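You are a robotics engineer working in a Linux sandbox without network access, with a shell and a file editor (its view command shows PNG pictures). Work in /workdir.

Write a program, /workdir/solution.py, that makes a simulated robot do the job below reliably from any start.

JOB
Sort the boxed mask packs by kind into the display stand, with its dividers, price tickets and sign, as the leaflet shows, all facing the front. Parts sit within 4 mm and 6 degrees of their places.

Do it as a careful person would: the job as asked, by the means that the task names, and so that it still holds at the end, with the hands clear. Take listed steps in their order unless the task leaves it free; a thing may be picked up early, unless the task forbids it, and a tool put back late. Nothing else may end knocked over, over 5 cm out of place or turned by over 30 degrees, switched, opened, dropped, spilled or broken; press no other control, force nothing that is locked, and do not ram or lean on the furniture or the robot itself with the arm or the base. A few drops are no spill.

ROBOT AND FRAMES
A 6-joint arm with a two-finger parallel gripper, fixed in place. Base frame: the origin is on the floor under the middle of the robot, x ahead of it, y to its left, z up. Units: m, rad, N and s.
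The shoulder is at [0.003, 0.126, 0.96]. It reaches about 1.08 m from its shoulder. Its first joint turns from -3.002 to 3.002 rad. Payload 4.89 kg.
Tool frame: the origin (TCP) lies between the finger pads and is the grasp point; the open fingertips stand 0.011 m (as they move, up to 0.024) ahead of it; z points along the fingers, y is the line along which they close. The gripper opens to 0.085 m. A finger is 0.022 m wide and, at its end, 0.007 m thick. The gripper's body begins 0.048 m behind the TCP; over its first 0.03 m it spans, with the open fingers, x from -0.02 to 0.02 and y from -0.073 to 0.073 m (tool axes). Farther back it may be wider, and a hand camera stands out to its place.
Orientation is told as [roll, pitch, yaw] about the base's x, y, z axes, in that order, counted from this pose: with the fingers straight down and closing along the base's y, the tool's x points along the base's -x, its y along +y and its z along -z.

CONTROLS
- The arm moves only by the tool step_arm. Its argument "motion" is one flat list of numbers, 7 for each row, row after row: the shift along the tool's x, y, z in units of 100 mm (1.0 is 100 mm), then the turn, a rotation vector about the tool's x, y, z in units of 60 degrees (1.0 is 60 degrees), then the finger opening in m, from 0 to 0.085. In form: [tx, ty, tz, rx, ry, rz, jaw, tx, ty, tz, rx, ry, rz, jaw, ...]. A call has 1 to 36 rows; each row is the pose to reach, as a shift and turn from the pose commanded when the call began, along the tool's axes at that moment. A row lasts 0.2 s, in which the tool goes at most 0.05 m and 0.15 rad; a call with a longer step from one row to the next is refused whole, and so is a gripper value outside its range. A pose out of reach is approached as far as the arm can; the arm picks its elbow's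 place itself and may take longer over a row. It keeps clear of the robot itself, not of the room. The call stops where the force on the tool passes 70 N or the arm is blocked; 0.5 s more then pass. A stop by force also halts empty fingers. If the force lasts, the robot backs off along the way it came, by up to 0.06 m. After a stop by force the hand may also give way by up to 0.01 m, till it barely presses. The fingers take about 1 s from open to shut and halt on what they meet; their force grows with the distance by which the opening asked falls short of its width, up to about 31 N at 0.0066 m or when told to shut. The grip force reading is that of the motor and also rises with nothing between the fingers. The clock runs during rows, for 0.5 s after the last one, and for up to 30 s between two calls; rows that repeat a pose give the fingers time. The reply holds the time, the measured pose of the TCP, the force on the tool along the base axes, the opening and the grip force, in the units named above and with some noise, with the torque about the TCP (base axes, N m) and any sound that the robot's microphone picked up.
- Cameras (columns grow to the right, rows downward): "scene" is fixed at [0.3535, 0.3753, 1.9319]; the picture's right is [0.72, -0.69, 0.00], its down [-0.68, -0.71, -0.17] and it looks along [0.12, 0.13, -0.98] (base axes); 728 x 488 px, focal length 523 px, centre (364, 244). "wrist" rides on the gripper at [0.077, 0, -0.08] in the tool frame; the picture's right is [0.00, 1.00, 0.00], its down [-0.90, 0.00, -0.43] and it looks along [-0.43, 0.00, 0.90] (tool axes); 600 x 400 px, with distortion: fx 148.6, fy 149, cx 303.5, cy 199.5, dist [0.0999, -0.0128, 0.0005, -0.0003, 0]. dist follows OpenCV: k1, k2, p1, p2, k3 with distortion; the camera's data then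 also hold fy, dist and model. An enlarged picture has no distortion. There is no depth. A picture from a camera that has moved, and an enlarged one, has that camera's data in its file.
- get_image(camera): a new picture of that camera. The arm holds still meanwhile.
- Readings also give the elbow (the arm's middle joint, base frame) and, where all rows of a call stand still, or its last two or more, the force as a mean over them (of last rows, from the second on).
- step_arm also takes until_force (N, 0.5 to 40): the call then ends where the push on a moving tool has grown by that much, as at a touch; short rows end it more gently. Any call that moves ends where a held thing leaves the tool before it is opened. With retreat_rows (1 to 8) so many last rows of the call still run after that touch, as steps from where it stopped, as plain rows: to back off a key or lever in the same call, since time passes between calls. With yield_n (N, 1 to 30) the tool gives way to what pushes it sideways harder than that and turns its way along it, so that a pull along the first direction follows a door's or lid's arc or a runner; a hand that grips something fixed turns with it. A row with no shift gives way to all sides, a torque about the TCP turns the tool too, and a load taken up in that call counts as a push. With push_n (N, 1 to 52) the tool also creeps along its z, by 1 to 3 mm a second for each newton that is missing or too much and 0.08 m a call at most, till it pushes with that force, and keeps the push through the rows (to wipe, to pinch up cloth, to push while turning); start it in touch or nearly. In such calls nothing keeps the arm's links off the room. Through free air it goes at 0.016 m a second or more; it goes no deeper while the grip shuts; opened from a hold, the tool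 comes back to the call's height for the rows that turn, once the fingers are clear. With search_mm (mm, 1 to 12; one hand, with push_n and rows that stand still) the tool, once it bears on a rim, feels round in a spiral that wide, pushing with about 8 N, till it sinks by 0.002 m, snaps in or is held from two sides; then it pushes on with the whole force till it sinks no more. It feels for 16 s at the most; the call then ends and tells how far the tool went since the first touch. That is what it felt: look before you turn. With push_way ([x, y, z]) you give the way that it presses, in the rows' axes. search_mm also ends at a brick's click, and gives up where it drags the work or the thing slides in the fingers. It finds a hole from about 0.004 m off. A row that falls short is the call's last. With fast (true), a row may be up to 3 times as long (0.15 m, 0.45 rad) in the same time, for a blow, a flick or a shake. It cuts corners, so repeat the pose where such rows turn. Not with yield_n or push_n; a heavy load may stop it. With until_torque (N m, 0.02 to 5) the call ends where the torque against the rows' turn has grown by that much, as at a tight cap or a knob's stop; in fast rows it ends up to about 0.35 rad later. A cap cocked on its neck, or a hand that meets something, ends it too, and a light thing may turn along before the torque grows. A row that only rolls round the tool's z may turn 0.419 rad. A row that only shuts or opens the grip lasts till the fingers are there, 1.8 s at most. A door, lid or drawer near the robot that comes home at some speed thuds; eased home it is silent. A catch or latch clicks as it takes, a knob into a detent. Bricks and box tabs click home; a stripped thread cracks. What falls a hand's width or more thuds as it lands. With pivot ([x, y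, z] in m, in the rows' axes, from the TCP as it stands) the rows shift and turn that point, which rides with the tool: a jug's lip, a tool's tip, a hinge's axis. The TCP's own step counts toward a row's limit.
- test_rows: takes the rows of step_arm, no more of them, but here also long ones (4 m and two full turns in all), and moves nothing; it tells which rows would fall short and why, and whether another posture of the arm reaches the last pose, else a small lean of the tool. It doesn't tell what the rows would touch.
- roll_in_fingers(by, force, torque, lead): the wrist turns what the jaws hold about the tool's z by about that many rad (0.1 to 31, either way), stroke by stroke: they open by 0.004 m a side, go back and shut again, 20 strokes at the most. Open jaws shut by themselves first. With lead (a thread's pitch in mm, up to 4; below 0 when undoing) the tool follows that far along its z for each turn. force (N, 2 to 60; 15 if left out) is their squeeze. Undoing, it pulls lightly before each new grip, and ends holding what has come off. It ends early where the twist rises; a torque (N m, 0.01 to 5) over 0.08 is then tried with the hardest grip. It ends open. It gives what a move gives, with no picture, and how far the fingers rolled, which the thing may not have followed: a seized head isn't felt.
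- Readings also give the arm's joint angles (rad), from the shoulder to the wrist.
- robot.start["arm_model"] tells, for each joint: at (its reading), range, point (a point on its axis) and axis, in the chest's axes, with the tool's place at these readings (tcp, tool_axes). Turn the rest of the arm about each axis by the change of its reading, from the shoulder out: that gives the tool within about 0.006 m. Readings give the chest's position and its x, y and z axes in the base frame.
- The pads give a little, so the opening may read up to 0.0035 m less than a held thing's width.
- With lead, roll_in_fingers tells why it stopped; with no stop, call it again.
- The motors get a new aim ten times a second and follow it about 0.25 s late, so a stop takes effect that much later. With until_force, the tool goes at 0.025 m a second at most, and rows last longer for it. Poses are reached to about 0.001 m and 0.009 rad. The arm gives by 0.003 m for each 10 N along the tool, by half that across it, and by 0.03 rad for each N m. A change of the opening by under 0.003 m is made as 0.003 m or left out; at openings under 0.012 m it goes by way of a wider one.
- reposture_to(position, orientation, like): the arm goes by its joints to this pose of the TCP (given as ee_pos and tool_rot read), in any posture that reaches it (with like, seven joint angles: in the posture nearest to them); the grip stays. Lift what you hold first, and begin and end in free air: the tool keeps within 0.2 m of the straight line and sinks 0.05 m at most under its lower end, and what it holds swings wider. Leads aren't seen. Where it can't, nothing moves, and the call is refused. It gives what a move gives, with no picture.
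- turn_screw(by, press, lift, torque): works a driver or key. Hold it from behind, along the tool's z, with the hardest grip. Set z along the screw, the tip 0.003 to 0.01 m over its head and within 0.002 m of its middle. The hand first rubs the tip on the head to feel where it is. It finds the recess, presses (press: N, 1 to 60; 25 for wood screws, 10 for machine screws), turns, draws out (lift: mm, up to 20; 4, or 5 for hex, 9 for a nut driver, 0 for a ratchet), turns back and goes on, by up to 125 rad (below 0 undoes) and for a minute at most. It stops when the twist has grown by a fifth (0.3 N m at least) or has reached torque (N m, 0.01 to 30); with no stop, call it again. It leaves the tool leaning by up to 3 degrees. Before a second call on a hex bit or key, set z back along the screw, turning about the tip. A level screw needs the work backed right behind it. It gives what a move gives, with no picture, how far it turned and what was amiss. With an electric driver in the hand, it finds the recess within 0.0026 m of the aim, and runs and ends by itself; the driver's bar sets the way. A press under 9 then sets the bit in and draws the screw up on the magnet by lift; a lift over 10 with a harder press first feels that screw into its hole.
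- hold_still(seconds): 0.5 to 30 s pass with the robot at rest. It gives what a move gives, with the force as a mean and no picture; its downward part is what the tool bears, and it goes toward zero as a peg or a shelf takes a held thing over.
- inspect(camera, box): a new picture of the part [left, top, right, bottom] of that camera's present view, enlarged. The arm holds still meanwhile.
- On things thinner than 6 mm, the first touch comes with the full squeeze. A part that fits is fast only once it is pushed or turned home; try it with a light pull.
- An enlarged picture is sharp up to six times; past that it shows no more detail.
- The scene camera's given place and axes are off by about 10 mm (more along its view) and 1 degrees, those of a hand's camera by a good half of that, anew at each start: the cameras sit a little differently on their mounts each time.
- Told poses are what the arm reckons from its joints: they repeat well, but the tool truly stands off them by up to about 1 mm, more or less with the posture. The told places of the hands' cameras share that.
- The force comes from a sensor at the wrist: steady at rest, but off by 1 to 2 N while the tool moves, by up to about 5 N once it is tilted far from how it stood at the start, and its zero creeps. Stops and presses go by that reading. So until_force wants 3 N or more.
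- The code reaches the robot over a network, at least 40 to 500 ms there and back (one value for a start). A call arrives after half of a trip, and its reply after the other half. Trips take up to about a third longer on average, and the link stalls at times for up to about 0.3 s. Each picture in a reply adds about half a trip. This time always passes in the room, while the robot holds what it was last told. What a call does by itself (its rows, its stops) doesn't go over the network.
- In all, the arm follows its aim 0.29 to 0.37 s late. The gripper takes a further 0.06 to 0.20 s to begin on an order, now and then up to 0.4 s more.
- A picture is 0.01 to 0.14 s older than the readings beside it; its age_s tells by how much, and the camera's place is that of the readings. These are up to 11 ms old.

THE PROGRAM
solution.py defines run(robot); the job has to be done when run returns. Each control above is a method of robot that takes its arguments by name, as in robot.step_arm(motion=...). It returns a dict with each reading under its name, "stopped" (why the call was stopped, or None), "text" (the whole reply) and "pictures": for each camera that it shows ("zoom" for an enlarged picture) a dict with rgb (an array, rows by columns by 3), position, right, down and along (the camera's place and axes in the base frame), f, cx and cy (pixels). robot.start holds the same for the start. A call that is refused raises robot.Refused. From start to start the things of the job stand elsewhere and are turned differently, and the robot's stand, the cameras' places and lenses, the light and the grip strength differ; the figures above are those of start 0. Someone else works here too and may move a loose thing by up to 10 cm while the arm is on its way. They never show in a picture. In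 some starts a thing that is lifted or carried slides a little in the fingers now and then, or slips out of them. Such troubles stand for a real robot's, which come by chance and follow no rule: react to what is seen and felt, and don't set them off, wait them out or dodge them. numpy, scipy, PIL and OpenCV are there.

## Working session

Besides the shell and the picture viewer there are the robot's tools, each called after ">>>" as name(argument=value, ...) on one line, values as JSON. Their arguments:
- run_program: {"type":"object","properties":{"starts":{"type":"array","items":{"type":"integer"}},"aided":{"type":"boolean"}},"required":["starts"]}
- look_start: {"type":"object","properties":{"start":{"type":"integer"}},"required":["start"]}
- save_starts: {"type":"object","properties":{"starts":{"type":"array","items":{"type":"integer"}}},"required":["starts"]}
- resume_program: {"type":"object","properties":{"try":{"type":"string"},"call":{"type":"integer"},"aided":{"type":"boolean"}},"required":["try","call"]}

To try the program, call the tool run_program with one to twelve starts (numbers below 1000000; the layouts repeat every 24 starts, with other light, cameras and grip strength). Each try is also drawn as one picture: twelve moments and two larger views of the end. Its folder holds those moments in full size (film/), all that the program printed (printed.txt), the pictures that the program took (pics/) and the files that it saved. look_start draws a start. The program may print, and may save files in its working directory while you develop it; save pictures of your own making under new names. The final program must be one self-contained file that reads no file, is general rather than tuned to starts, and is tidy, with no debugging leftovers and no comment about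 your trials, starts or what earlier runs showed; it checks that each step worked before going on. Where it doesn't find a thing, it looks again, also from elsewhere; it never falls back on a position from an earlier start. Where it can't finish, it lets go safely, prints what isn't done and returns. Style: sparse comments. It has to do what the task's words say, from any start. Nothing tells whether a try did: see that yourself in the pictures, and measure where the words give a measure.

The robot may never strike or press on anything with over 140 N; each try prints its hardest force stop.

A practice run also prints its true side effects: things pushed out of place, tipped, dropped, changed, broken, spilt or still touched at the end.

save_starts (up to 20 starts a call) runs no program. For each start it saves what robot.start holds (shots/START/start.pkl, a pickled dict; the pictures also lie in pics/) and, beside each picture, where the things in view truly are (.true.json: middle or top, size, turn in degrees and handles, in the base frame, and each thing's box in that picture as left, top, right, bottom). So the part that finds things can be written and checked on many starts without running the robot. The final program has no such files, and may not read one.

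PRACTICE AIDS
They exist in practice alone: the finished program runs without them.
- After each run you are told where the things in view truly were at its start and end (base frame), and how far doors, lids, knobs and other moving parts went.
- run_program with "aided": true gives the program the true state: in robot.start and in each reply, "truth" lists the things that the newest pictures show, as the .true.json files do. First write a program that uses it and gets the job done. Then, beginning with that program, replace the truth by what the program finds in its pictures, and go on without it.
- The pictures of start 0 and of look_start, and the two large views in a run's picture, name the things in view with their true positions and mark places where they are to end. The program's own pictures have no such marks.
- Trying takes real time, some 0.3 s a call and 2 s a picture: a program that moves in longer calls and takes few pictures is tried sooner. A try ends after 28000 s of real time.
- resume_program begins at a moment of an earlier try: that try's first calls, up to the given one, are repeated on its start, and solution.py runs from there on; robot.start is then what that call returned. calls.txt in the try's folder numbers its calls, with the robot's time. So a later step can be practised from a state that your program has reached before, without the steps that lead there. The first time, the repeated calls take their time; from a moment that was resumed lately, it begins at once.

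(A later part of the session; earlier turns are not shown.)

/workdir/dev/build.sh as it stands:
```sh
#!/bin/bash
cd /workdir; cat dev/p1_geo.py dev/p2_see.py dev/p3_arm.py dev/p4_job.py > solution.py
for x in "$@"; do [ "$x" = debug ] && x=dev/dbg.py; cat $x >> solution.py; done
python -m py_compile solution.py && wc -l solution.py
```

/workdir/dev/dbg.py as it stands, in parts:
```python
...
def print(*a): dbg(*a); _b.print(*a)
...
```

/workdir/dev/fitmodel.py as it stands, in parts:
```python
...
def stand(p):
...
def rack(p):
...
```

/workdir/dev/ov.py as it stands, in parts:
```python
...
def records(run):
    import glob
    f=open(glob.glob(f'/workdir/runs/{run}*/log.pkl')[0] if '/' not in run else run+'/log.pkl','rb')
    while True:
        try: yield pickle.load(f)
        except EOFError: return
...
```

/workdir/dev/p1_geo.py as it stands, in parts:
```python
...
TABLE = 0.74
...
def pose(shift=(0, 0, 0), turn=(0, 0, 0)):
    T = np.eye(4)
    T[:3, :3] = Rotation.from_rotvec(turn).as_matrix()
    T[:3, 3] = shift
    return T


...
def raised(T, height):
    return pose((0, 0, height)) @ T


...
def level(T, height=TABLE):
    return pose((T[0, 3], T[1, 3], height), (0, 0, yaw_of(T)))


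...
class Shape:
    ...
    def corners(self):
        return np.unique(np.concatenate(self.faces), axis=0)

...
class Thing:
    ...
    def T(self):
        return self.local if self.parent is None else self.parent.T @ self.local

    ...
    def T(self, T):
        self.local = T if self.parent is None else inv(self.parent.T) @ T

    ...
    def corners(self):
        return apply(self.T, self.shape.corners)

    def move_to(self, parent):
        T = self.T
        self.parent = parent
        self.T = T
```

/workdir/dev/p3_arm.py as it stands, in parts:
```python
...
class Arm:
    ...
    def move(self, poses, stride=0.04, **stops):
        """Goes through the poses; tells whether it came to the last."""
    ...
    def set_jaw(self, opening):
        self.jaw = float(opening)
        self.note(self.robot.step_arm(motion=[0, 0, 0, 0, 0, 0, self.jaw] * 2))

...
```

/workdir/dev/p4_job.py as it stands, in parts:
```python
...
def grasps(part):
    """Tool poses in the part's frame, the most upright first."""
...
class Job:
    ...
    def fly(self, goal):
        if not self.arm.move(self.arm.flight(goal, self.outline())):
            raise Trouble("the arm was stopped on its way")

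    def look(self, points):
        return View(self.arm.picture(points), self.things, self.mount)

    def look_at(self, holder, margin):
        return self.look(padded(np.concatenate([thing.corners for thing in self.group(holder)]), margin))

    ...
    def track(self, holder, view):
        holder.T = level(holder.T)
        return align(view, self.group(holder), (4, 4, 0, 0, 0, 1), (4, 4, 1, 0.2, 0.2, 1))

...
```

```bash
cd /workdir; grep -n -A75 '^mount' runs/012_start1/dbg.txt | cut -d- -f2- | cut -c1-260
```

```text
5.4  2.2 -0.5] error [0.23 0.24 0.19 0.34 0.22 0.2 ]
pink 0.249
pale 0.01
kids 0.307
pink 0.276
pale 0.341
pink 0.277
kids 0.057
cloth 0.421
pale 0.349
cloth 0.023
kids 0.383
cloth 0.674
['kids', 'pink', 'cloth', 'pale']
=== divider divider [-102.    3.    8.] grasp [ 0.  0. -1.] -1.0
   [v12 align rack2 f=282] 0.91 d=0.2 0.9 0.7 0.0 -0.0 0.1
   [v12 align divider7 f=282] 0.49 d=-2.5 0.1 -0.0 0.1 -0.1 -0.1
   <call 26 t=81.0 stopped=None F=[0.2, -0.8, -0.5] mean force: [0.34, -0.24, -0.35]
grip 0.0027 [ 0.2 -0.8 -0.5]
   [v13 align divider7 f=304] 0.56 d=-3.8 1.6 -5.9 0.6 -0.5 -0.2
   [v13 align stand1 f=304] 0.96 d=-0.2 -0.3 0.4 -0.1 -0.1 0.0
   [v14 align divider7 f=289] 1.00 d=-2.1 0.1 -0.6 0.0 2.2 0.1
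   [v14 align stand1 f=289] 0.98 d=0.2 0.1 -0.1 -0.1 0.0 0.0
off by [-2.1 -0.4  0.2 -0.1  2.3  0.4]
   <call 32 t=97.7 stopped=stopped in row 7: the force on the tool changed by as much as was asked; the commanded pose now lies on the row's line, as far along as the tool got F=[0.2, 0.2, 0.6] stopped in row 7: the force on the tool changed by as much as was 
seated [ 0.1 -0.1 74.5 -0.  -0.2 -0.1] [0.2 0.2 0.6]
   <call 33 t=99.6 stopped=None F=[0.1, 0.2, 0.5] mean force: [0.25, 0.08, 0.3]
   [v15 align stand1 f=306] 0.93 d=-0.2 -0.1 0.3 -0.1 -0.0 -0.0
   [v15 align divider7 f=306] 0.50 d=-2.0 0.8 0.2 0.4 -1.2 -0.2
=== divider divider [0. 3. 8.] grasp [ 0.  0. -1.] -1.0
   [v16 align rack2 f=294] 0.97 d=-0.0 -0.9 0.8 0.0 0.1 -0.1
   [v16 align divider5 f=294] 0.50 d=-1.9 0.0 0.0 -0.1 -0.1 -0.1
   <call 39 t=114.9 stopped=None F=[0.3, -0.1, -0.3] mean force: [0.32, 0.09, -0.15]
grip 0.0027 [ 0.3 -0.1 -0.3]
   [v17 align divider5 f=302] 0.61 d=-6.9 1.3 -1.6 0.4 1.3 -0.3
   [v17 align stand1 f=302] 0.87 d=-0.1 -0.3 0.1 -0.2 -0.0 0.0
   [v18 align divider5 f=281] 0.75 d=-1.1 0.1 -1.6 0.0 -0.5 0.0
   [v18 align stand1 f=281] 0.80 d=0.2 0.8 -0.1 -0.0 0.0 0.0
off by [-3.   0.4 -0.9  0.1  0.1 -0.1]
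   <call 45 t=131.3 stopped=stopped in row 7: the force on the tool changed by as much as was asked; the commanded pose now lies on the row's line, as far along as the tool got F=[0.5, -0.1, 0.9] stopped in row 7: the force on the tool changed by as much as wa
seated [ 0.3  0.1 75.  -0.2 -0.4 -0.1] [ 0.5 -0.1  0.9]
   <call 46 t=133.2 stopped=None F=[0.3, -0.1, 0.1] mean force: [0.35, -0.07, 0.17]
   [v19 align stand1 f=306] 0.81 d=0.1 -0.2 -0.0 -0.1 0.1 -0.0
   [v19 align divider5 f=306] 0.72 d=-1.6 -0.9 -1.1 -0.4 -1.5 0.3
=== divider divider [102.   3.   8.] grasp [ 0.  0. -1.] -1.0
   [v20 align rack2 f=264] 0.92 d=0.1 0.2 0.4 -0.0 0.0 -0.1
   [v20 align divider6 f=264] 1.00 d=-0.2 -0.1 -0.0 -0.0 -0.0 -0.0
   <call 52 t=148.6 stopped=None F=[0.1, 0.1, -0.1] mean force: [0.14, 0.01, -0.1]
grip 0.0027 [ 0.1  0.1 -0.1]
   <call 53 t=150.7 stopped=stopped in row 6: the held thing left the tool; the commanded pose is now the measured one F=[0.5, -0.1, -0.2] stopped in row 6: the held thing left the tool; the commanded pose is now the measured one
   [v21 align divider6 f=302] 0.54 d=-4.3 0.4 -6.0 0.1 -0.1 0.2
   [v21 align stand1 f=302] 0.75 d=-0.0 -0.1 0.3 -0.2 0.0 -0.0
   [v22 align divider6 f=289] 0.46 d=-2.6 -0.1 -0.5 0.1 3.2 -0.1
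   [v22 align stand1 f=289] 0.81 d=0.0 0.6 0.0 0.0 0.0 0.0
off by [-2.9  0.4 -0.1  0.1  3.3  0. ]
seated [ 0.2 -0.3 -0.4  0.   0.1  0.1] [0.  0.1 0. ]
   <call 59 t=169.5 stopped=None F=[-0.1, 0.1, 0.1] mean force: [0.08, 0.12, 0.07]
   [v23 align stand1 f=306] 0.79 d=-0.2 -0.5 0.3 -0.4 -0.0 0.0
   [v23 align divider6 f=306] 0.55 d=-1.8 0.4 -2.7 0.0 -1.8 0.1
=== pack cloth [-153.  -35.    8.] grasp [ 0.  0. -1.] -1.0
   [v24 align tray4 f=260] 0.99 d=-0.2 -0.1 -0.0 0.1 0.1 -0.0
   [v24 align pack17 f=260] 1.00 d=0.2 0.2 0.0 0.1 -0.1 -0.0
   <call 65 t=187.1 stopped=None F=[0.0, -0.1, -0.2] mean force: [-0.07, -0.05, -0.09]
grip 0.0156 [ 0.  -0.1 -0.2]
   [v25 align pack17 f=301] 0.58 d=-0.4 -0.4 -0.0 -0.2 0.0 -0.3
   [v25 align stand1 f=301] 0.93 d=0.1 -0.2 -0.2 0.0 0.1 -0.0
   [v26 align pack17 f=288] 0.76 d=-0.1 0.0 0.6 0.0 -0.1 -0.0
   [v26 align stand1 f=288] 0.88 d=0.0 -0.1 -0.1 0.2 0.1 0.0
off by [-0.1  0.6  0.2 -0.  -0.2  0.1]
seated [ 0.5  0.1  0.  -0.  -0.1  0.1] [ 0.  -0.3  0.9]
   <call 73 t=213.6 stopped=None F=[-0.1, -0.3, 0.2] mean force: [-0.1, -0.23, 0.38]
   [v27 align stand1 f=281] 0.84 d=-0.1 -0.3 -0.2 -0.0 0.1 -0.1
   [v27 align pack17 f=281] 0.89 d=3.3 1.3 -2.4 0.4 -1.0 -0.3
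=== pack cloth [-153.    3.   30.] grasp [ 0.  0. -1.] -1.0
   [v28 align tray4 f=370] 0.96 d=0.0 0.5 -0.0 -0.0 0.1 0.0
   [v28 align pack19 f=370] 0.98 d=0.1 -0.1 0.1 -0.1 -0.1 -0.0
```

View /workdir/runs/012_start1/film.png

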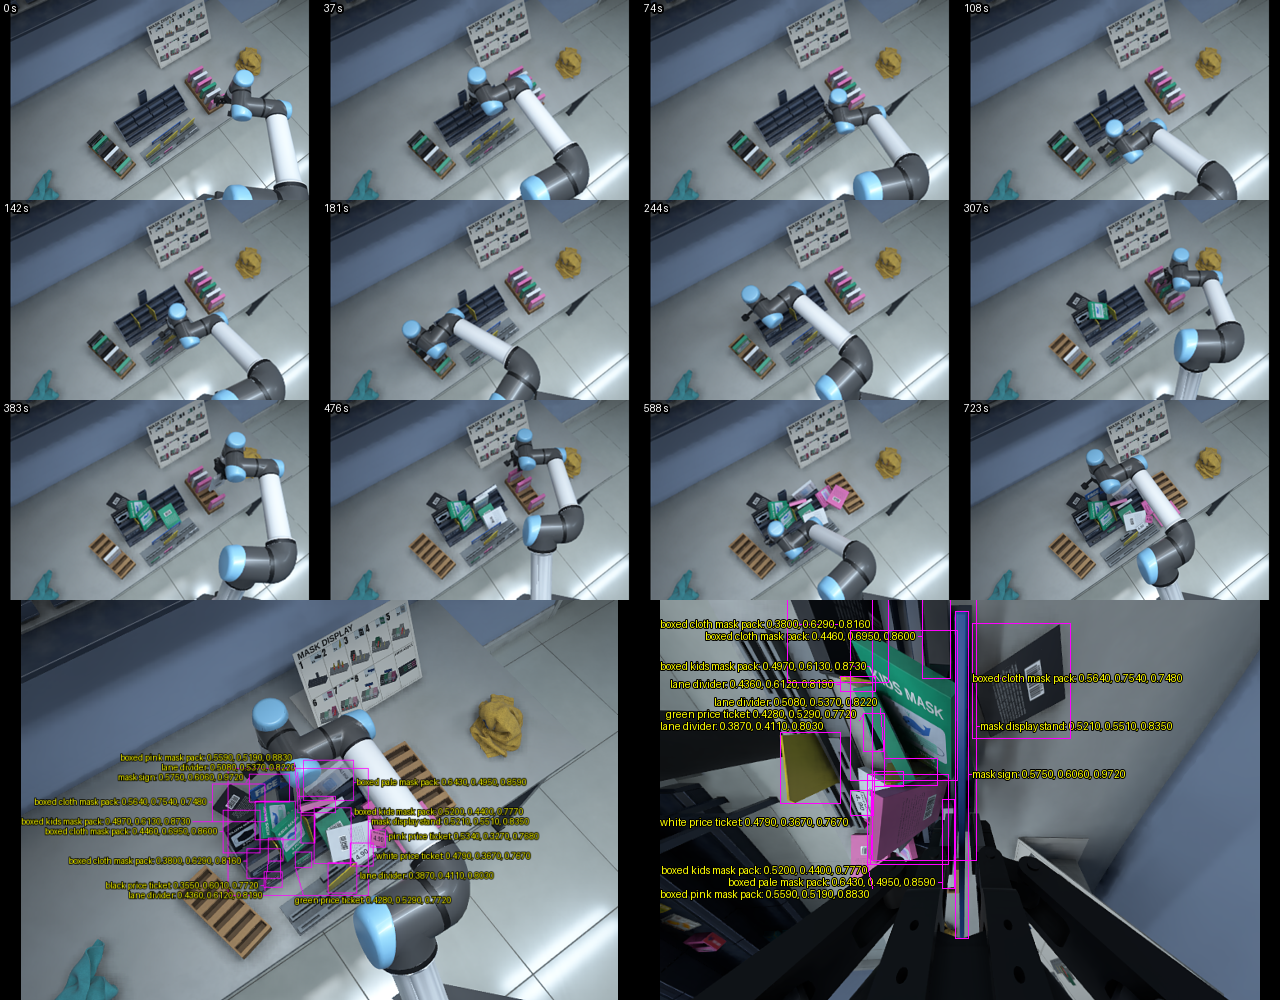

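```bash
cd /workdir; python dev/ov.py 012 tmp/a.png 3 1 12 13b 14r 20 24 26b 27 15r 23r; python - <<'E'
exec(open('/workdir/dev/ov.py').read().split("if __name__")[0])
for r in records('012'):
    if r[0]=='call' and r[2]=='step_arm' and r[1] in (25,26,27,28,51,52,53,54): o=r[4]; print(r[1],len(r[3]['motion'])//7,o['time_s'],o['ee_pos'],o['gripper_width'],o['gripper_force'],o['contact_force'],o['stopped'])
E
grep -n "left the tool\|sound\|thud" runs/012_start1/dbg.txt | cut -c1-150
```

```text
25 6 78.9 [0.4918, 0.3249, 0.8481] 0.0148 0.1 [0.6, 0.1, -0.5] None
26 2 81.0 [0.4917, 0.3248, 0.8481] 0.0027 33.7 [0.2, -0.8, -0.5] None
27 15 85.1 [0.4917, 0.3251, 1.0505] 0.0027 33.7 [0.2, -0.4, -0.2] None
28 21 90.4 [0.4613, 0.6377, 1.0493] 0.0027 33.7 [0.2, -0.5, -0.5] None
51 6 146.4 [0.4027, 0.4027, 0.848] 0.0148 0.1 [0.0, -0.1, -0.1] None
52 2 148.6 [0.4028, 0.4028, 0.8481] 0.0027 33.7 [0.1, 0.1, -0.1] None
53 15 150.7 [0.4028, 0.402, 0.9316] 0.0 31.5 [0.5, -0.1, -0.2] stopped in row 6: the held thing left the tool; the commanded pose is now the measured one
54 25 156.8 [0.6079, 0.4932, 1.0503] 0.0 31.6 [-0.2, -0.1, 0.2] None
77:   <call 53 t=150.7 stopped=stopped in row 6: the held thing left the tool; the commanded pose is now the measured one F=[0.5, -0.1, -0.2] stopped 
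```

View /workdir/tmp/a.png

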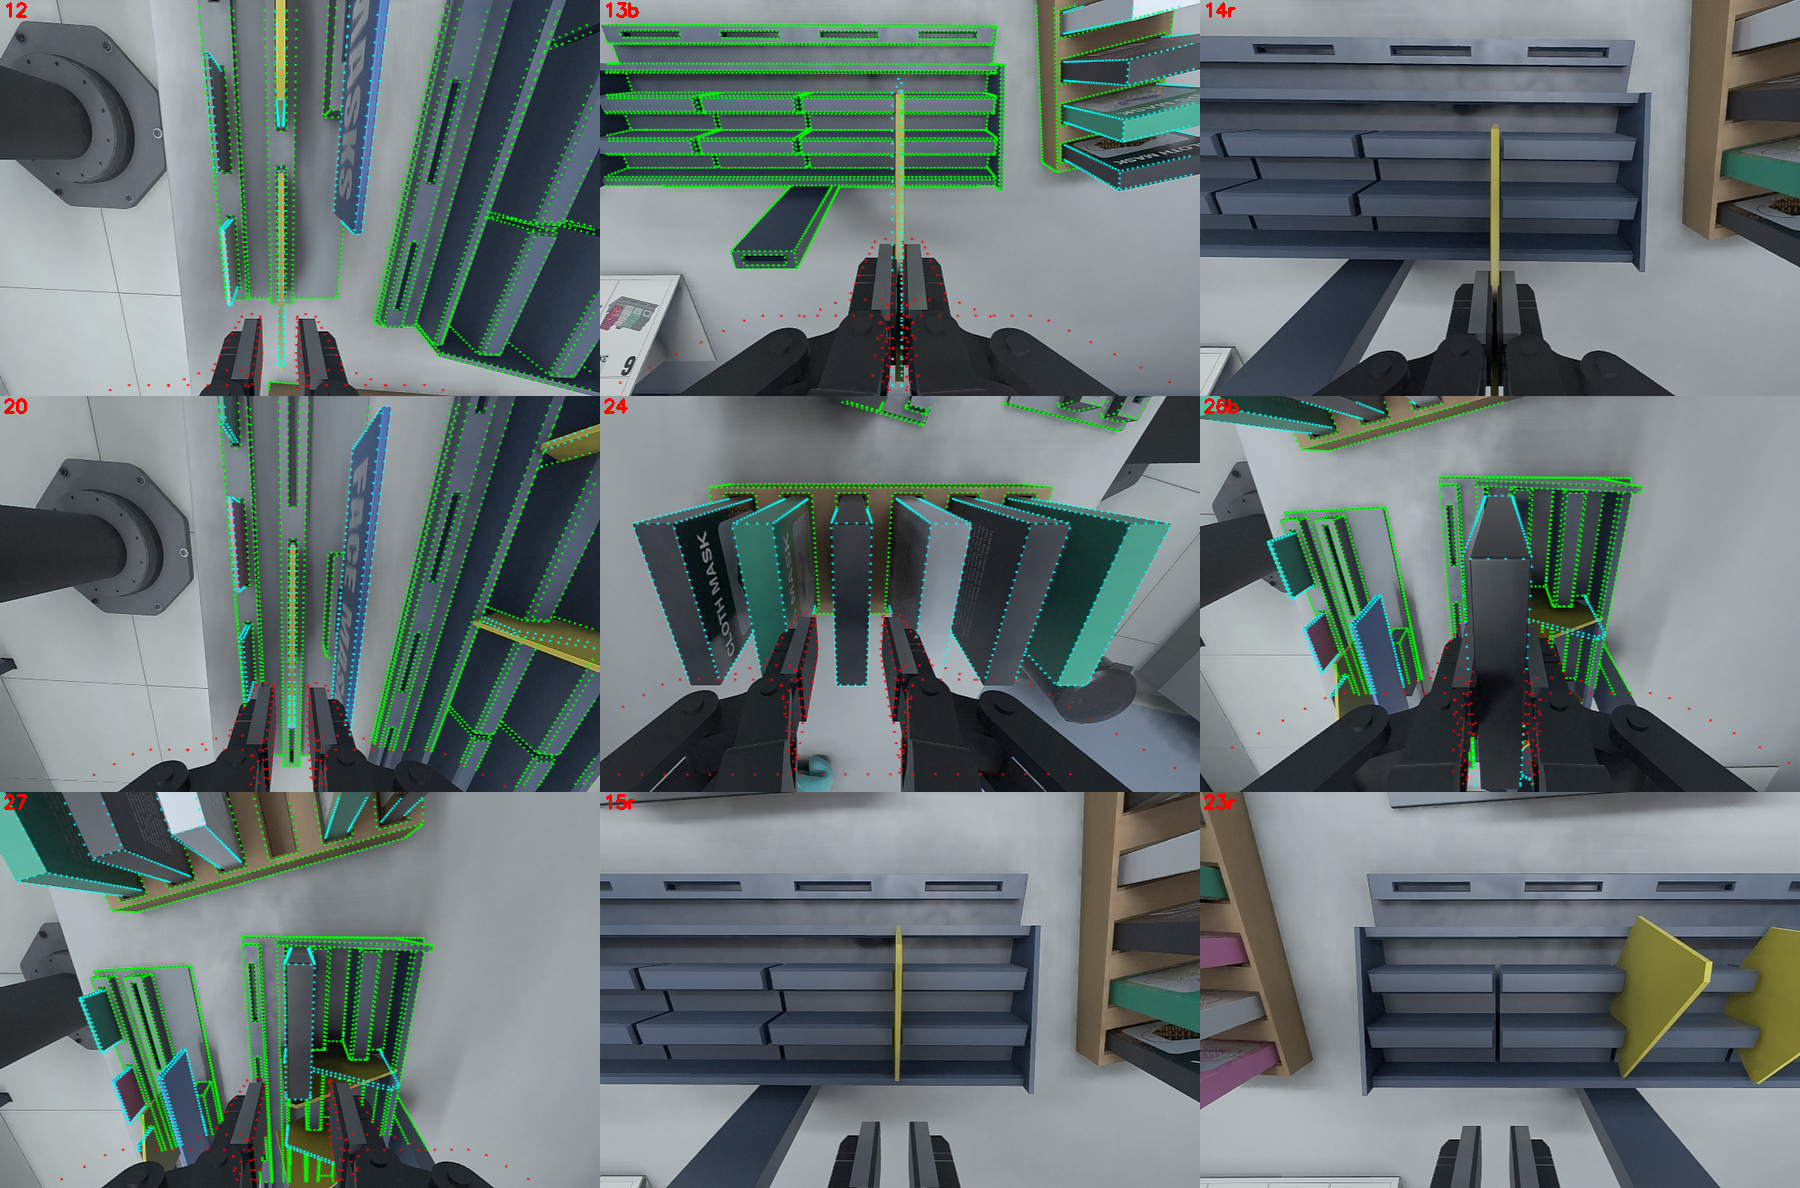

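```bash
cd /workdir; sed -n '/=== pack/,$p' runs/012_start1/dbg.txt | grep -v "mean force\|align stand\|align tray\|align rack\|^off" | sed 's/stopped=stopped in row \([0-9]*\): the force on the tool changed.*/UNTIL row \1/; s/^   //; s/ align//; s/ f=[0-9]*//' | cut -c1-120 | tr '\n' ' ' | sed 's/===/\n===/g'
```

```text
=== pack cloth [-153.  -35.    8.] grasp [ 0.  0. -1.] -1.0 [v24 pack17] 1.00 d=0.2 0.2 0.0 0.1 -0.1 -0.0 grip 0.0156 [ 0.  -0.1 -0.2] [v25 pack17] 0.58 d=-0.4 -0.4 -0.0 -0.2 0.0 -0.3 [v26 pack17] 0.76 d=-0.1 0.0 0.6 0.0 -0.1 -0.0 seated [ 0.5  0.1  0.  -0.  -0.1  0.1] [ 0.  -0.3  0.9] [v27 pack17] 0.89 d=3.3 1.3 -2.4 0.4 -1.0 -0.3 
=== pack cloth [-153.    3.   30.] grasp [ 0.  0. -1.] -1.0 [v28 pack19] 0.98 d=0.1 -0.1 0.1 -0.1 -0.1 -0.0 grip 0.016 [0.2 0.4 0.4] [v29 pack19] 0.48 d=-13.0 -0.1 4.1 0.0 4.3 -0.3 <call 83 t=237.4 stopped=None F=[1.8, 4.0, 14.9] heard: crack [v30 pack19] 0.32 d=-10.2 0.0 -1.5 0.1 3.9 -0.1 <call 85 t=240.0 UNTIL row 4 seated [-7.   7.5 91.2  1.8  1.9  0.6] [0.7 1.8 1.9] [v31 pack19] 0.48 d=-3.6 1.7 2.2 1.9 -0.4 0.0 
=== pack cloth [-153.   41.   52.] grasp [ 0.  0. -1.] -1.0 [v32 pack15] 1.00 d=0.1 -0.1 0.1 -0.1 -0.1 -0.0 grip 0.016 [-0.1 -0.1  0.4] [v33 pack15] 0.81 d=-10.0 -0.9 -2.1 -0.4 3.6 -0.1 [v34 pack15] 0.41 d=10.9 0.1 -7.4 0.1 -3.1 -0.1 seated [-0.1 -0.4 -0.9  0.   0.   0.4] [ 0.3  0.2 -0.6] [v35 pack15] 0.88 d=-3.3 -3.3 0.8 -2.2 1.2 0.3 
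=== pack kids [-51. -35.   8.] grasp [ 0.  0. -1.] -1.0 [v36 pack18] 1.00 d=0.0 -0.1 0.1 -0.1 -0.1 -0.1 grip 0.0156 [ 0.1 -0.3  0.5] [v37 pack18] 0.31 d=-3.8 -1.3 -2.8 -0.7 2.0 -0.1 [v38 pack18] 0.67 d=5.4 -0.5 -1.8 -0.4 -3.9 0.1 <call 111 t=297.9 UNTIL row 3 seated [-2.300e+00  1.500e+00  1.227e+02  2.000e-01 -2.700e+00 -1.000e-01] [-1.1  0.5  0.8] [v39 pack18] 0.32 d=-1.1 0.0 -2.8 -0.2 -1.6 -0.2 
=== pack kids [-51.   3.  30.] grasp [ 0.  0. -1.] -1.0 [v40 pack10] 1.00 d=0.0 -0.0 0.1 -0.0 0.0 0.1 grip 0.0156 [-0.5  0.1 -0.2] [v41 pack10] 0.27 d=0.7 -0.0 -6.5 -0.1 0.7 0.3 <call 122 t=324.5 stopped=None F=[-0.2, -0.2, -0.4] heard: crack [v42 pack10] 0.28 d=3.5 -0.7 -4.7 -0.5 -0.7 -0.3 <call 124 t=328.7 UNTIL row 12 seated [ 0.1 -2.6 61.4 -0.8  0.2 -0.1] [-1.8 -2.7 -0.9] [v43 pack10] 0.76 d=-1.0 -1.1 -2.5 -2.0 -0.4 -0.7 
=== pack kids [-51.  41.  52.] grasp [ 0.  0. -1.] -1.0 [v44 pack14] 1.00 d=0.0 0.2 0.2 0.1 -0.1 0.1 grip 0.0145 [-0.3  0.1  0. ] [v45 pack14] 0.39 d=7.3 0.0 -5.6 0.4 -1.8 -0.3 [v46 pack14] 0.48 d=-4.7 -0.4 5.7 -0.4 2.8 0.5 <call 137 t=356.8 UNTIL row 2 seated [ -3.7 -12.5 101.4  -3.6   2.2   3.1] [-4.  -5.9  8.4] [v47 pack14] 0.18 d=6.0 -3.4 0.1 -2.2 -1.5 0.4 
=== pack pale [ 51. -35.   8.] grasp [ 0.  0. -1.] -1.0 [v48 pack9] 1.00 d=-0.1 0.1 0.1 0.0 0.0 0.2 grip 0.0156 [ 0.2 -0.2  0. ] [v49 pack9] 0.29 d=3.1 -0.3 -9.4 -0.2 -0.1 0.0 [v50 pack9] 0.22 d=-17.2 0.4 1.2 0.2 5.6 0.1 <call 152 t=400.2 UNTIL row 6 seated [ 1.8  2.3 94.4  0.4  0.7 -0.3] [-0.1 -0.8  1. ] [v51 pack9] 0.36 d=-0.8 1.2 3.3 -0.3 2.2 0.3 
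=== pack pale [51.  3. 30.] grasp [ 0.  0. -1.] -1.0 [v52 pack12] 1.00 d=-0.3 -0.2 0.1 -0.0 0.1 -0.3 grip 0.0145 [-0.3  0.3  0.7] [v53 pack12] 0.35 d=-14.5 -0.3 1.2 -0.1 5.3 -0.1 [v54 pack12] 0.58 d=-3.7 0.4 2.1 0.4 1.0 -0.0 <call 165 t=432.3 UNTIL row 25 seated [ 0.8  0.9  9.9  0.2 -0.2  0.1] [0.3 0.3 0.4] [v55 pack12] 0.26 d=4.1 0.7 -0.7 0.5 0.4 0.1 
=== pack pale [51. 41. 52.] grasp [ 0.  0. -1.] -1.0 [v56 pack16] 1.00 d=-0.3 0.1 0.2 0.0 0.1 0.0 grip 0.0156 [-0.4  0.4 -0.1] [v57 pack16] 0.29 d=3.6 0.1 -9.3 0.0 -0.1 0.0 [v58 pack16] 0.29 d=0.2 -0.3 -1.0 -0.2 0.0 -0.1 <call 178 t=467.6 UNTIL row 36 seated [-0.2  4.9 25.2  1.3  0.3 -0.3] [1.5 2.1 0.8] [v59 pack16] 0.34 d=1.0 1.6 1.5 2.1 1.1 -0.2 
=== pack pink [153. -35.   8.] grasp [ 0.  0. -1.] -1.0 [v60 pack13] 1.00 d=-0.2 -0.3 0.2 -0.1 0.1 -0.0 grip 0.0156 [-0.5  0.3  0.2] [v61 pack13] 0.25 d=0.8 -0.5 -8.9 -0.2 0.9 0.2 [v62 pack13] 0.30 d=1.0 0.0 -3.1 -0.1 0.1 -0.3 <call 191 t=500.2 UNTIL row 30 seated [ 0.1  0.8 49.6  0.3  0.1 -0.1] [-0.6  0.   0.9] [v63 pack13] 0.50 d=2.9 0.0 1.1 1.0 1.6 0.5 
=== pack pink [153.   3.  30.] grasp [ 0.  0. -1.] -1.0 [v64 pack11] 1.00 d=0.0 -0.0 0.1 -0.0 -0.0 0.0 grip 0.0156 [-0.6  0.9 -0.9] [v65 pack11] 0.80 d=0.3 -0.1 0.7 0.0 -0.2 0.1 [v66 pack11] 0.77 d=-0.1 0.2 -0.8 0.1 0.1 0.1 <call 204 t=527.7 UNTIL row 7 seated [ -1.2   0.2 134.6  -0.    0.4  -0. ] [-0.5 -0.2  2.4] [v67 pack11] 0.50 d=-0.7 0.1 -3.9 -0.0 -1.1 0.3 
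=== pack pink [153.  41.  52.] grasp [ 0.  0. -1.] -1.0 [v68 pack8] 1.00 d=-0.2 -0.0 0.1 0.0 0.1 0.0 grip 0.0151 [-0.1  0.3 -0.5] [v69 pack8] 0.43 d=0.7 -0.6 -3.1 -0.2 0.2 0.0 [v70 pack8] 0.78 d=-0.5 -0.3 2.2 -0.0 -0.2 0.0 <call 217 t=554.9 UNTIL row 8 seated [  0.7   0.4 132.4   0.3  -0.4  -0.2] [-1.   0.2  2.3] [v71 pack8] 0.24 d=0.7 -1.8 1.1 2.1 -1.0 -0.2 
=== ticket cloth [-153.  -81.    8.] grasp [ 0.    0.15 -0.99] -0.0 [v72 ticket22] 0.91 d=-0.1 0.2 0.1 -1.6 -0.0 0.0 grip 0.0559 [0.  0.3 0.7] [v73 ticket22] 0.90 d=-0.5 0.4 -0.8 0.2 0.0 -0.1 [v74 ticket22] 0.94 d=-0.1 -0.2 0.3 0.0 0.0 0.0 <call 230 t=588.3 UNTIL row 7 seated [ 0.1 -0.1 10.9 -0.  -0.3 -0.1] [0.4 1.1 0.3] [v75 ticket22] 0.88 d=0.0 -0.1 1.2 -0.9 -0.4 -0.0 
=== ticket kids [-51. -81.   8.] grasp [ 0.    0.15 -0.99] -0.0 [v76 ticket20] 1.00 d=0.0 0.1 -0.0 -0.0 -0.0 0.0 grip 0.0559 [0.  0.6 0.3] [v77 ticket20] 1.00 d=-1.2 0.4 0.4 0.1 0.1 -0.0 [v78 ticket20] 0.84 d=0.1 -0.1 0.2 -0.1 0.0 -0.1 <call 243 t=621.1 UNTIL row 8 seated [-0.   0.4  1.3  0.1 -0.  -0.1] [0.1 0.7 0.8] [v79 ticket20] 1.00 d=0.2 -0.7 1.6 -0.5 0.0 0.1 
=== ticket pale [ 51. -81.   8.] grasp [ 0.    0.15 -0.99] -0.0 [v80 ticket23] 1.00 d=0.1 -0.2 0.1 -0.4 -0.0 -0.0 grip 0.0559 [-0.3 -0.1  2.7] [v81 ticket23] 1.00 d=-0.8 0.6 -0.0 0.3 -0.3 -0.0 <call 254 t=651.1 stopped=stopped in row 14: the force on the tool passed its limit at 70 N (the readings are from after [v82 ticket23] 0.92 d=-0.2 0.1 0.0 0.1 0.2 0.0 <call 256 t=653.9 UNTIL row 5 seated [ 0.8  1.5 55.4  0.8 -0.1 -0.1] [-0.5  0.5  1.2] <call 258 t=658.9 stopped=None F=[-0.3, 0.3, -0.3] stops so far: 1, the hardest at 70 N [v83 ticket23] 0.39 d=-0.8 -4.2 -1.8 2.3 0.8 -0.1 
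=== ticket pink [153. -81.   8.] grasp [ 0.    0.15 -0.99] -0.0 <call 260 t=663.8 stopped=None F=[-0.3, 0.3, 0.0] stops so far: 1, the hardest at 70 N [v84 ticket21] 1.00 d=0.0 -0.0 0.1 -0.3 -0.0 -0.1 <call 262 t=669.3 stopped=None F=[0.2, 0.1, 0.1] stops so far: 1, the hardest at 70 N grip 0.0559 [0.1 0.2 0.2] <call 264 t=675.6 stopped=None F=[-0.2, 0.5, -0.2] stops so far: 1, the hardest at 70 N <call 265 t=678.7 stopped=None F=[-0.1, 0.5, 0.2] stops so far: 1, the hardest at 70 N [v85 ticket21] 0.92 d=0.1 0.3 -0.3 0.1 -0.4 -0.1 <call 267 t=684.4 stopped=None F=[-3.3, -5.5, 27.3] stops so far: 1, the hardest at 70 N [v86 ticket21] 0.61 d=8.1 0.2 -5.1 0.1 -2.7 0.0 <call 269 t=686.8 UNTIL row 3 seated [12.5  4.8 32.9  0.6 -0.8  1.1] [-4.4 -3.2 11.6] <call 271 t=692.7 stopped=None F=[0.0, 0.3, -0.4] stops so far: 1, the hardest at 70 N [v87 ticket21] 0.51 d=4.1 -3.8 0.2 -1.4 -0.9 -0.0 
=== sign sign [  0.  82. 164.] grasp [ 0.  0. -1.] -1.0 <call 273 t=700.1 stopped=None F=[-0.3, 0.1, -0.1] stops so far: 1, the hardest at 70 N [v88 sign24] 0.63 d=-0.2 1.7 0.0 -2.5 -0.0 -0.3 <call 275 t=704.4 stopped=None F=[-0.1, -0.2, -0.1] stops so far: 1, the hardest at 70 N grip 0.0041 [-0.9 -0.9 -0.2] <call 277 t=710.7 stopped=None F=[-0.2, -0.4, -0.9] stops so far: 1, the hardest at 70 N <call 278 t=713.3 stopped=None F=[-0.6, -0.3, -0.6] stops so far: 1, the hardest at 70 N [v89 sign24] 0.92 d=-1.0 -0.1 -0.7 0.0 0.8 -0.1 <call 280 t=715.8 stopped=None F=[-0.3, 0.2, -0.5] stops so far: 1, the hardest at 70 N [v90 sign24] 0.88 d=-1.9 -0.1 0.1 0.0 1.5 -0.0 <call 282 t=719.0 UNTIL row 6 seated [-0.5  0.2 26.2  0.2  0.2  0.2] [-0.1  0.4  0.8] [v91 sign24] 0.02 d=0.3 0.5 4.8 0.5 -1.7 -0.1 real 1034s cpu 40s calls 285 views 91 robot time 722.2 
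```

```bash
cd /workdir; python dev/ov.py 012 tmp/a.png 3 1 29b 33b 37b 41b 49b 53b 61b 73b 89b
```

```text
(no output)
```

View /workdir/tmp/a.png

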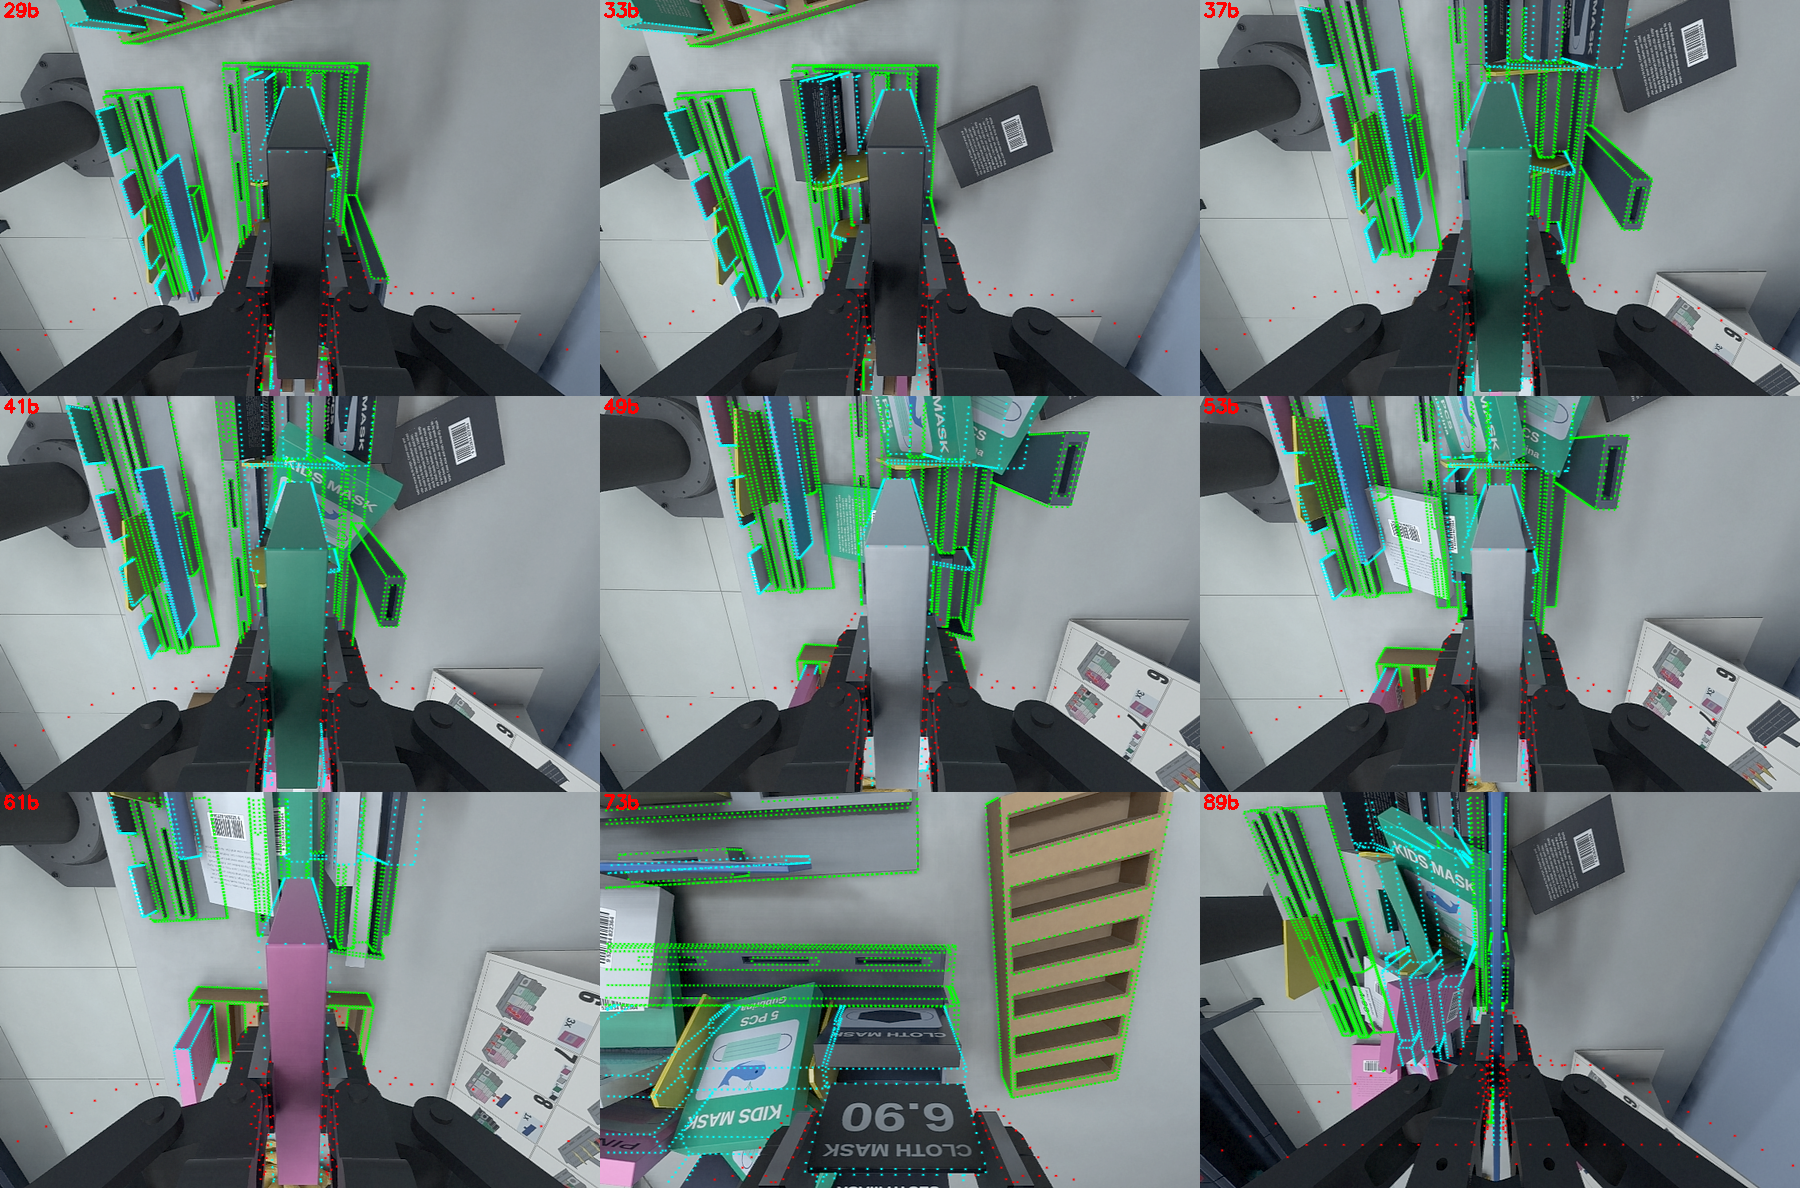

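```bash
cd /workdir; python - <<'E'
exec(open('/workdir/dev/ov.py').read().split("if __name__")[0])
import re
for r in records('012'):
    if r[0]=='call' and r[2]=='step_arm':
        o=r[4]; m=re.findall('heard.*',o['text'])
        if m: print(r[1],o['time_s'],o['gripper_width'],o['gripper_force'],o['contact_force'],m)
        if 63<r[1]<76 or 126<r[1]<139 or 155<r[1]<167: print('   ',r[1],len(r[3]['motion'])//7,r[3]['motion'][6],o['time_s'],o['gripper_width'],o['gripper_force'],o['contact_force'],o['torque'])
E
tail -5 runs/012_start1/calls.txt; ls runs/012_start1
```

```text
    64 6 0.03 185.0 0.0299 0.2 [0.1, 0.0, -0.3] [-0.02, 0.02, -0.01]
    65 2 0.0 187.1 0.0156 38.9 [0.0, -0.1, -0.2] [-0.02, 0.01, -0.01]
    66 15 0.0 191.3 0.0156 39.0 [0.4, 0.1, -0.7] [-0.03, 0.07, -0.02]
    67 27 0.0 197.8 0.0156 38.8 [0.1, -0.2, -0.1] [0.03, 0.03, -0.02]
    68 7 0.0 200.3 0.0156 38.5 [-0.4, -0.1, -0.5] [0.0, -0.04, 0.0]
    70 10 0.0 204.3 0.0156 38.6 [0.6, 0.0, -0.3] [-0.02, 0.1, 0.02]
    72 27 0.0 211.7 0.0156 39.0 [0.0, -0.3, 0.9] [0.01, 0.04, 0.01]
    73 2 0.026000000000000002 213.6 0.0264 0.1 [-0.1, -0.3, 0.2] [0.04, 0.01, 0.01]
    74 8 0.026000000000000002 216.3 0.0264 0.1 [0.3, 0.4, -0.6] [-0.07, 0.06, -0.04]
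83 237.4 0.0156 38.4 [1.8, 4.0, 14.9] ['heard: crack']
122 324.5 0.0151 39.3 [-0.2, -0.2, -0.4] ['heard: crack']
    128 14 0.03 337.0 0.0299 0.0 [0.2, -0.3, -0.2] [0.05, 0.03, -0.01]
    130 6 0.03 341.3 0.0299 0.1 [-0.1, 0.0, -0.4] [-0.01, -0.02, -0.01]
131 343.5 0.0145 38.2 [-0.3, 0.1, 0.0] ['heard: crack']
    131 2 0.0 343.5 0.0145 38.2 [-0.3, 0.1, 0.0] [-0.04, -0.05, -0.01]
    132 15 0.0 347.6 0.0139 39.1 [0.2, -0.1, -0.8] [0.0, 0.02, -0.04]
    133 11 0.0 350.9 0.0139 38.7 [-0.5, -0.4, 0.0] [0.0, 0.01, 0.02]
    135 8 0.0 354.5 0.0172 38.0 [-1.7, -8.8, 29.4] [-0.52, 1.36, 0.54]
    137 28 0.0 356.8 0.0148 38.6 [-4.0, -5.9, 8.4] [-0.82, 0.4, 0.55]
    138 2 0.026000000000000002 359.9 0.026 0.0 [-0.2, -0.3, -0.4] [0.03, -0.02, 0.01]
    156 13 0.03 408.1 0.0304 0.1 [-0.4, 0.5, -0.3] [-0.07, -0.08, 0.01]
    158 6 0.03 412.4 0.0304 0.1 [-0.3, 0.1, 0.3] [-0.04, -0.05, 0.01]
159 414.5 0.0145 38.7 [-0.3, 0.3, 0.7] ['heard: crack']
    159 2 0.0 414.5 0.0145 38.7 [-0.3, 0.3, 0.7] [-0.07, -0.03, 0.01]
    160 15 0.0 418.6 0.0139 38.8 [-0.7, -0.1, -1.2] [-0.02, -0.11, -0.02]
    161 10 0.0 421.7 0.0139 38.8 [-0.1, -0.3, -0.9] [0.03, -0.02, -0.01]
    163 9 0.0 425.5 0.0139 39.1 [-0.3, 0.1, -0.6] [-0.02, -0.05, 0.01]
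    165 26 0.0 432.3 0.0139 38.4 [0.3, 0.3, 0.4] [-0.04, 0.04, 0.01]
    166 2 0.026000000000000002 434.2 0.0257 0.1 [0.1, 0.3, -0.4] [-0.06, 0.01, 0.01]
178 467.6 0.0151 38.3 [1.5, 2.1, 0.8] ['heard: crack']
191 500.2 0.0151 38.9 [-0.6, 0.0, 0.9] ['heard: crack']
281 716.3 s inspect
282 719.0 s step_arm
283 720.9 s step_arm
284 722.2 s step_arm
285 722.7 s inspect
calls.txt
dbg.txt
film
film.png
log.pkl
pics
printed.txt
solution.py
```

```bash
cd /workdir
cat > dev/x_grip.py <<'E'

def _run(robot):
    j=Job(robot); a=j.arm
    j.stand.T=pose((0.5207,0.5520,TABLE),(0,0,-0.7783)); j.trays[0].T=pose((0.2436,0.7159,TABLE),(0,0,-0.5423)); j.trays[1].T=pose((0.7258,0.2625,TABLE),(0,0,-0.8277)); j.rack.T=pose((0.39,0.4136,TABLE),(0,0,-0.7286))
    j.mount=pose((0.0003,0.005,0.0069),(-0.0054,0.0022,-0.0005))
    p=j.packs[7]; g=grasps(p)[0]; a.jaw=0.03
    j.fly(raised(p.T@g,0.05)); v=j.look_at(p.parent,0.01); j.track(p.parent,v); a.move([level(p.T,p.T[2,3])@g],until_force=8)
    for w in (19,18,17.5,17,16.5,16,15.5,15,14,13):
        o=robot.step_arm(motion=[0,0,0,0,0,0,w/1000]*2); print(w,o['gripper_width'],o['gripper_force'],o['contact_force'])
        if w in (19,16.5,15): j.look(p.corners[p.corners[:,2]>0.8])
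        a.set_jaw(0.026)
    a.set_jaw(0.016); p.move_to(a.hand); T=a.hand.T; a.move([raised(T,0.15)]); j.look(p.corners); print(robot.hold_still(seconds=1)['text'])
    a.move([raised(T,0.04)]); a.move([raised(T,-0.004)],stride=0.003,until_force=8); print(a.force,a.hand.T[2,3]-T[2,3]); j.look(p.corners)
E
dev/build.sh debug dev/x_grip.py
```

```text
945 solution.py
```

>>> run_program(starts=[1], aided=true)

```text
start 1: the program ran to its end; ended at 60 s after 33 calls; force stops 0; side effects: md pale1 is still touched; picture: runs/013_start1/film.png
truly, at the start (base frame, m): mask display stand middle [0.521, 0.551, 0.835], turned -45.0 degrees; lane divider middle [0.301, 0.493, 0.803], turned -132.0 degrees; lane divider middle [0.39, 0.413, 0.803], turned -132.0 degrees; lane divider middle [0.48, 0.333, 0.803], turned -132.0 degrees; black price ticket middle [0.399, 0.354, 0.769], turned -42.0 degrees; green price ticket middle [0.264, 0.474, 0.769], turned -42.0 degrees; white price ticket middle [0.466, 0.295, 0.769], turned -42.0 degrees; pink price ticket middle [0.331, 0.414, 0.769], turned -42.0 degrees; mask sign middle [0.416, 0.441, 0.791], turned -42.0 degrees; boxed kids mask pack middle [0.189, 0.623, 0.811], turned -31.0 degrees; boxed cloth mask pack middle [0.211, 0.66, 0.811], turned -31.0 degrees; boxed pale mask pack middle [0.233, 0.696, 0.811], turned -31.0 degrees; boxed cloth mask pack middle [0.255, 0.733, 0.811], turned 149.0 degrees; boxed kids mask pack middle [0.278, 0.77, 0.811], turned -31.0 degrees; boxed cloth mask pack middle [0.3, 0.807, 0.811], turned -31.0 degrees; boxed pink mask pack middle [0.647, 0.189, 0.811], turned -47.0 degrees
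truly, at the end (base frame, m): mask display stand middle [0.521, 0.551, 0.835], turned -45.0 degrees; lane divider middle [0.301, 0.493, 0.803], turned -132.0 degrees; lane divider middle [0.39, 0.413, 0.803], turned -132.0 degrees; lane divider middle [0.48, 0.333, 0.803], turned -132.0 degrees; black price ticket middle [0.399, 0.354, 0.769], turned -42.0 degrees; green price ticket middle [0.264, 0.474, 0.769], turned -42.0 degrees; white price ticket middle [0.466, 0.295, 0.769], turned -42.0 degrees; pink price ticket middle [0.331, 0.414, 0.769], turned -42.0 degrees; mask sign middle [0.416, 0.441, 0.791], turned -42.0 degrees; boxed kids mask pack middle [0.189, 0.623, 0.811], turned -31.0 degrees; boxed cloth mask pack middle [0.211, 0.66, 0.811], turned -31.0 degrees; boxed pale mask pack middle [0.233, 0.696, 0.811], turned -31.0 degrees; boxed cloth mask pack middle [0.255, 0.733, 0.811], turned 149.0 degrees; boxed kids mask pack middle [0.278, 0.77, 0.811], turned -31.0 degrees; boxed cloth mask pack middle [0.3, 0.807, 0.811], turned -31.0 degrees; boxed pink mask pack middle [0.647, 0.189, 0.811], turned -47.0 degrees
19 0.0192 0.0 [0.1, -0.7, 0.0]
18 0.0184 0.1 [0.2, -0.4, 0.3]
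17.5 0.018 1.6 [0.0, -0.5, 0.2]
17 0.018 2.9 [0.1, -0.6, 0.2]
16.5 0.018 3.7 [0.0, -0.7, 0.1]
16 0.0177 6.7 [0.1, -0.6, 0.3]
15.5 0.0177 7.8 [0.2, -0.5, 0.1]
15 0.0177 10.3 [0.3, -0.5, 0.1]
14 0.0177 14.4 [0.2, -0.6, 0.0]
13 0.0177 18.5 [0.0, -0.7, 0.1]
time_s: 53.0
ee_pos: [0.6779, 0.219, 1.0219]
tool_rot: [0.005, 0.002, -0.827]
contact_force: [0.2, -0.1, -1.1]
mean force: [0.09, -0.2, -1.09]
torque: [0.0, 0.02, -0.04]
gripper_width: 0.0177
gripper_force: 6.4
joint angles: [0.133, 0.384, 0.0, 1.419, 1.806, 1.566, 0.96]
elbow: [0.2171, 0.0277, 1.3541]
chest position: [0.0001, -0.0001, 0.96]
chest axes: [[1.0, 0.0, 0.0], [0.0, 1.0, 0.0], [0.0, 0.0, 1.0]]
[-0.5  0.3  7.7] -0.00029766452953261524
real 92s cpu 1s calls 33 views 6 robot time 59.2
```

```bash
cd /workdir; cat runs/013_start1/dbg.txt | grep -v "mean force" | head -3; python dev/ov.py 013 tmp/a.png 3 1 2 4 5 6 5r 1
```

```text
   [v1 align tray4 f=310] 0.99 d=-0.2 -0.4 -0.1 -0.0 0.0 -0.2
19 0.0192 0.0 [0.1, -0.7, 0.0]
18 0.0184 0.1 [0.2, -0.4, 0.3]
```

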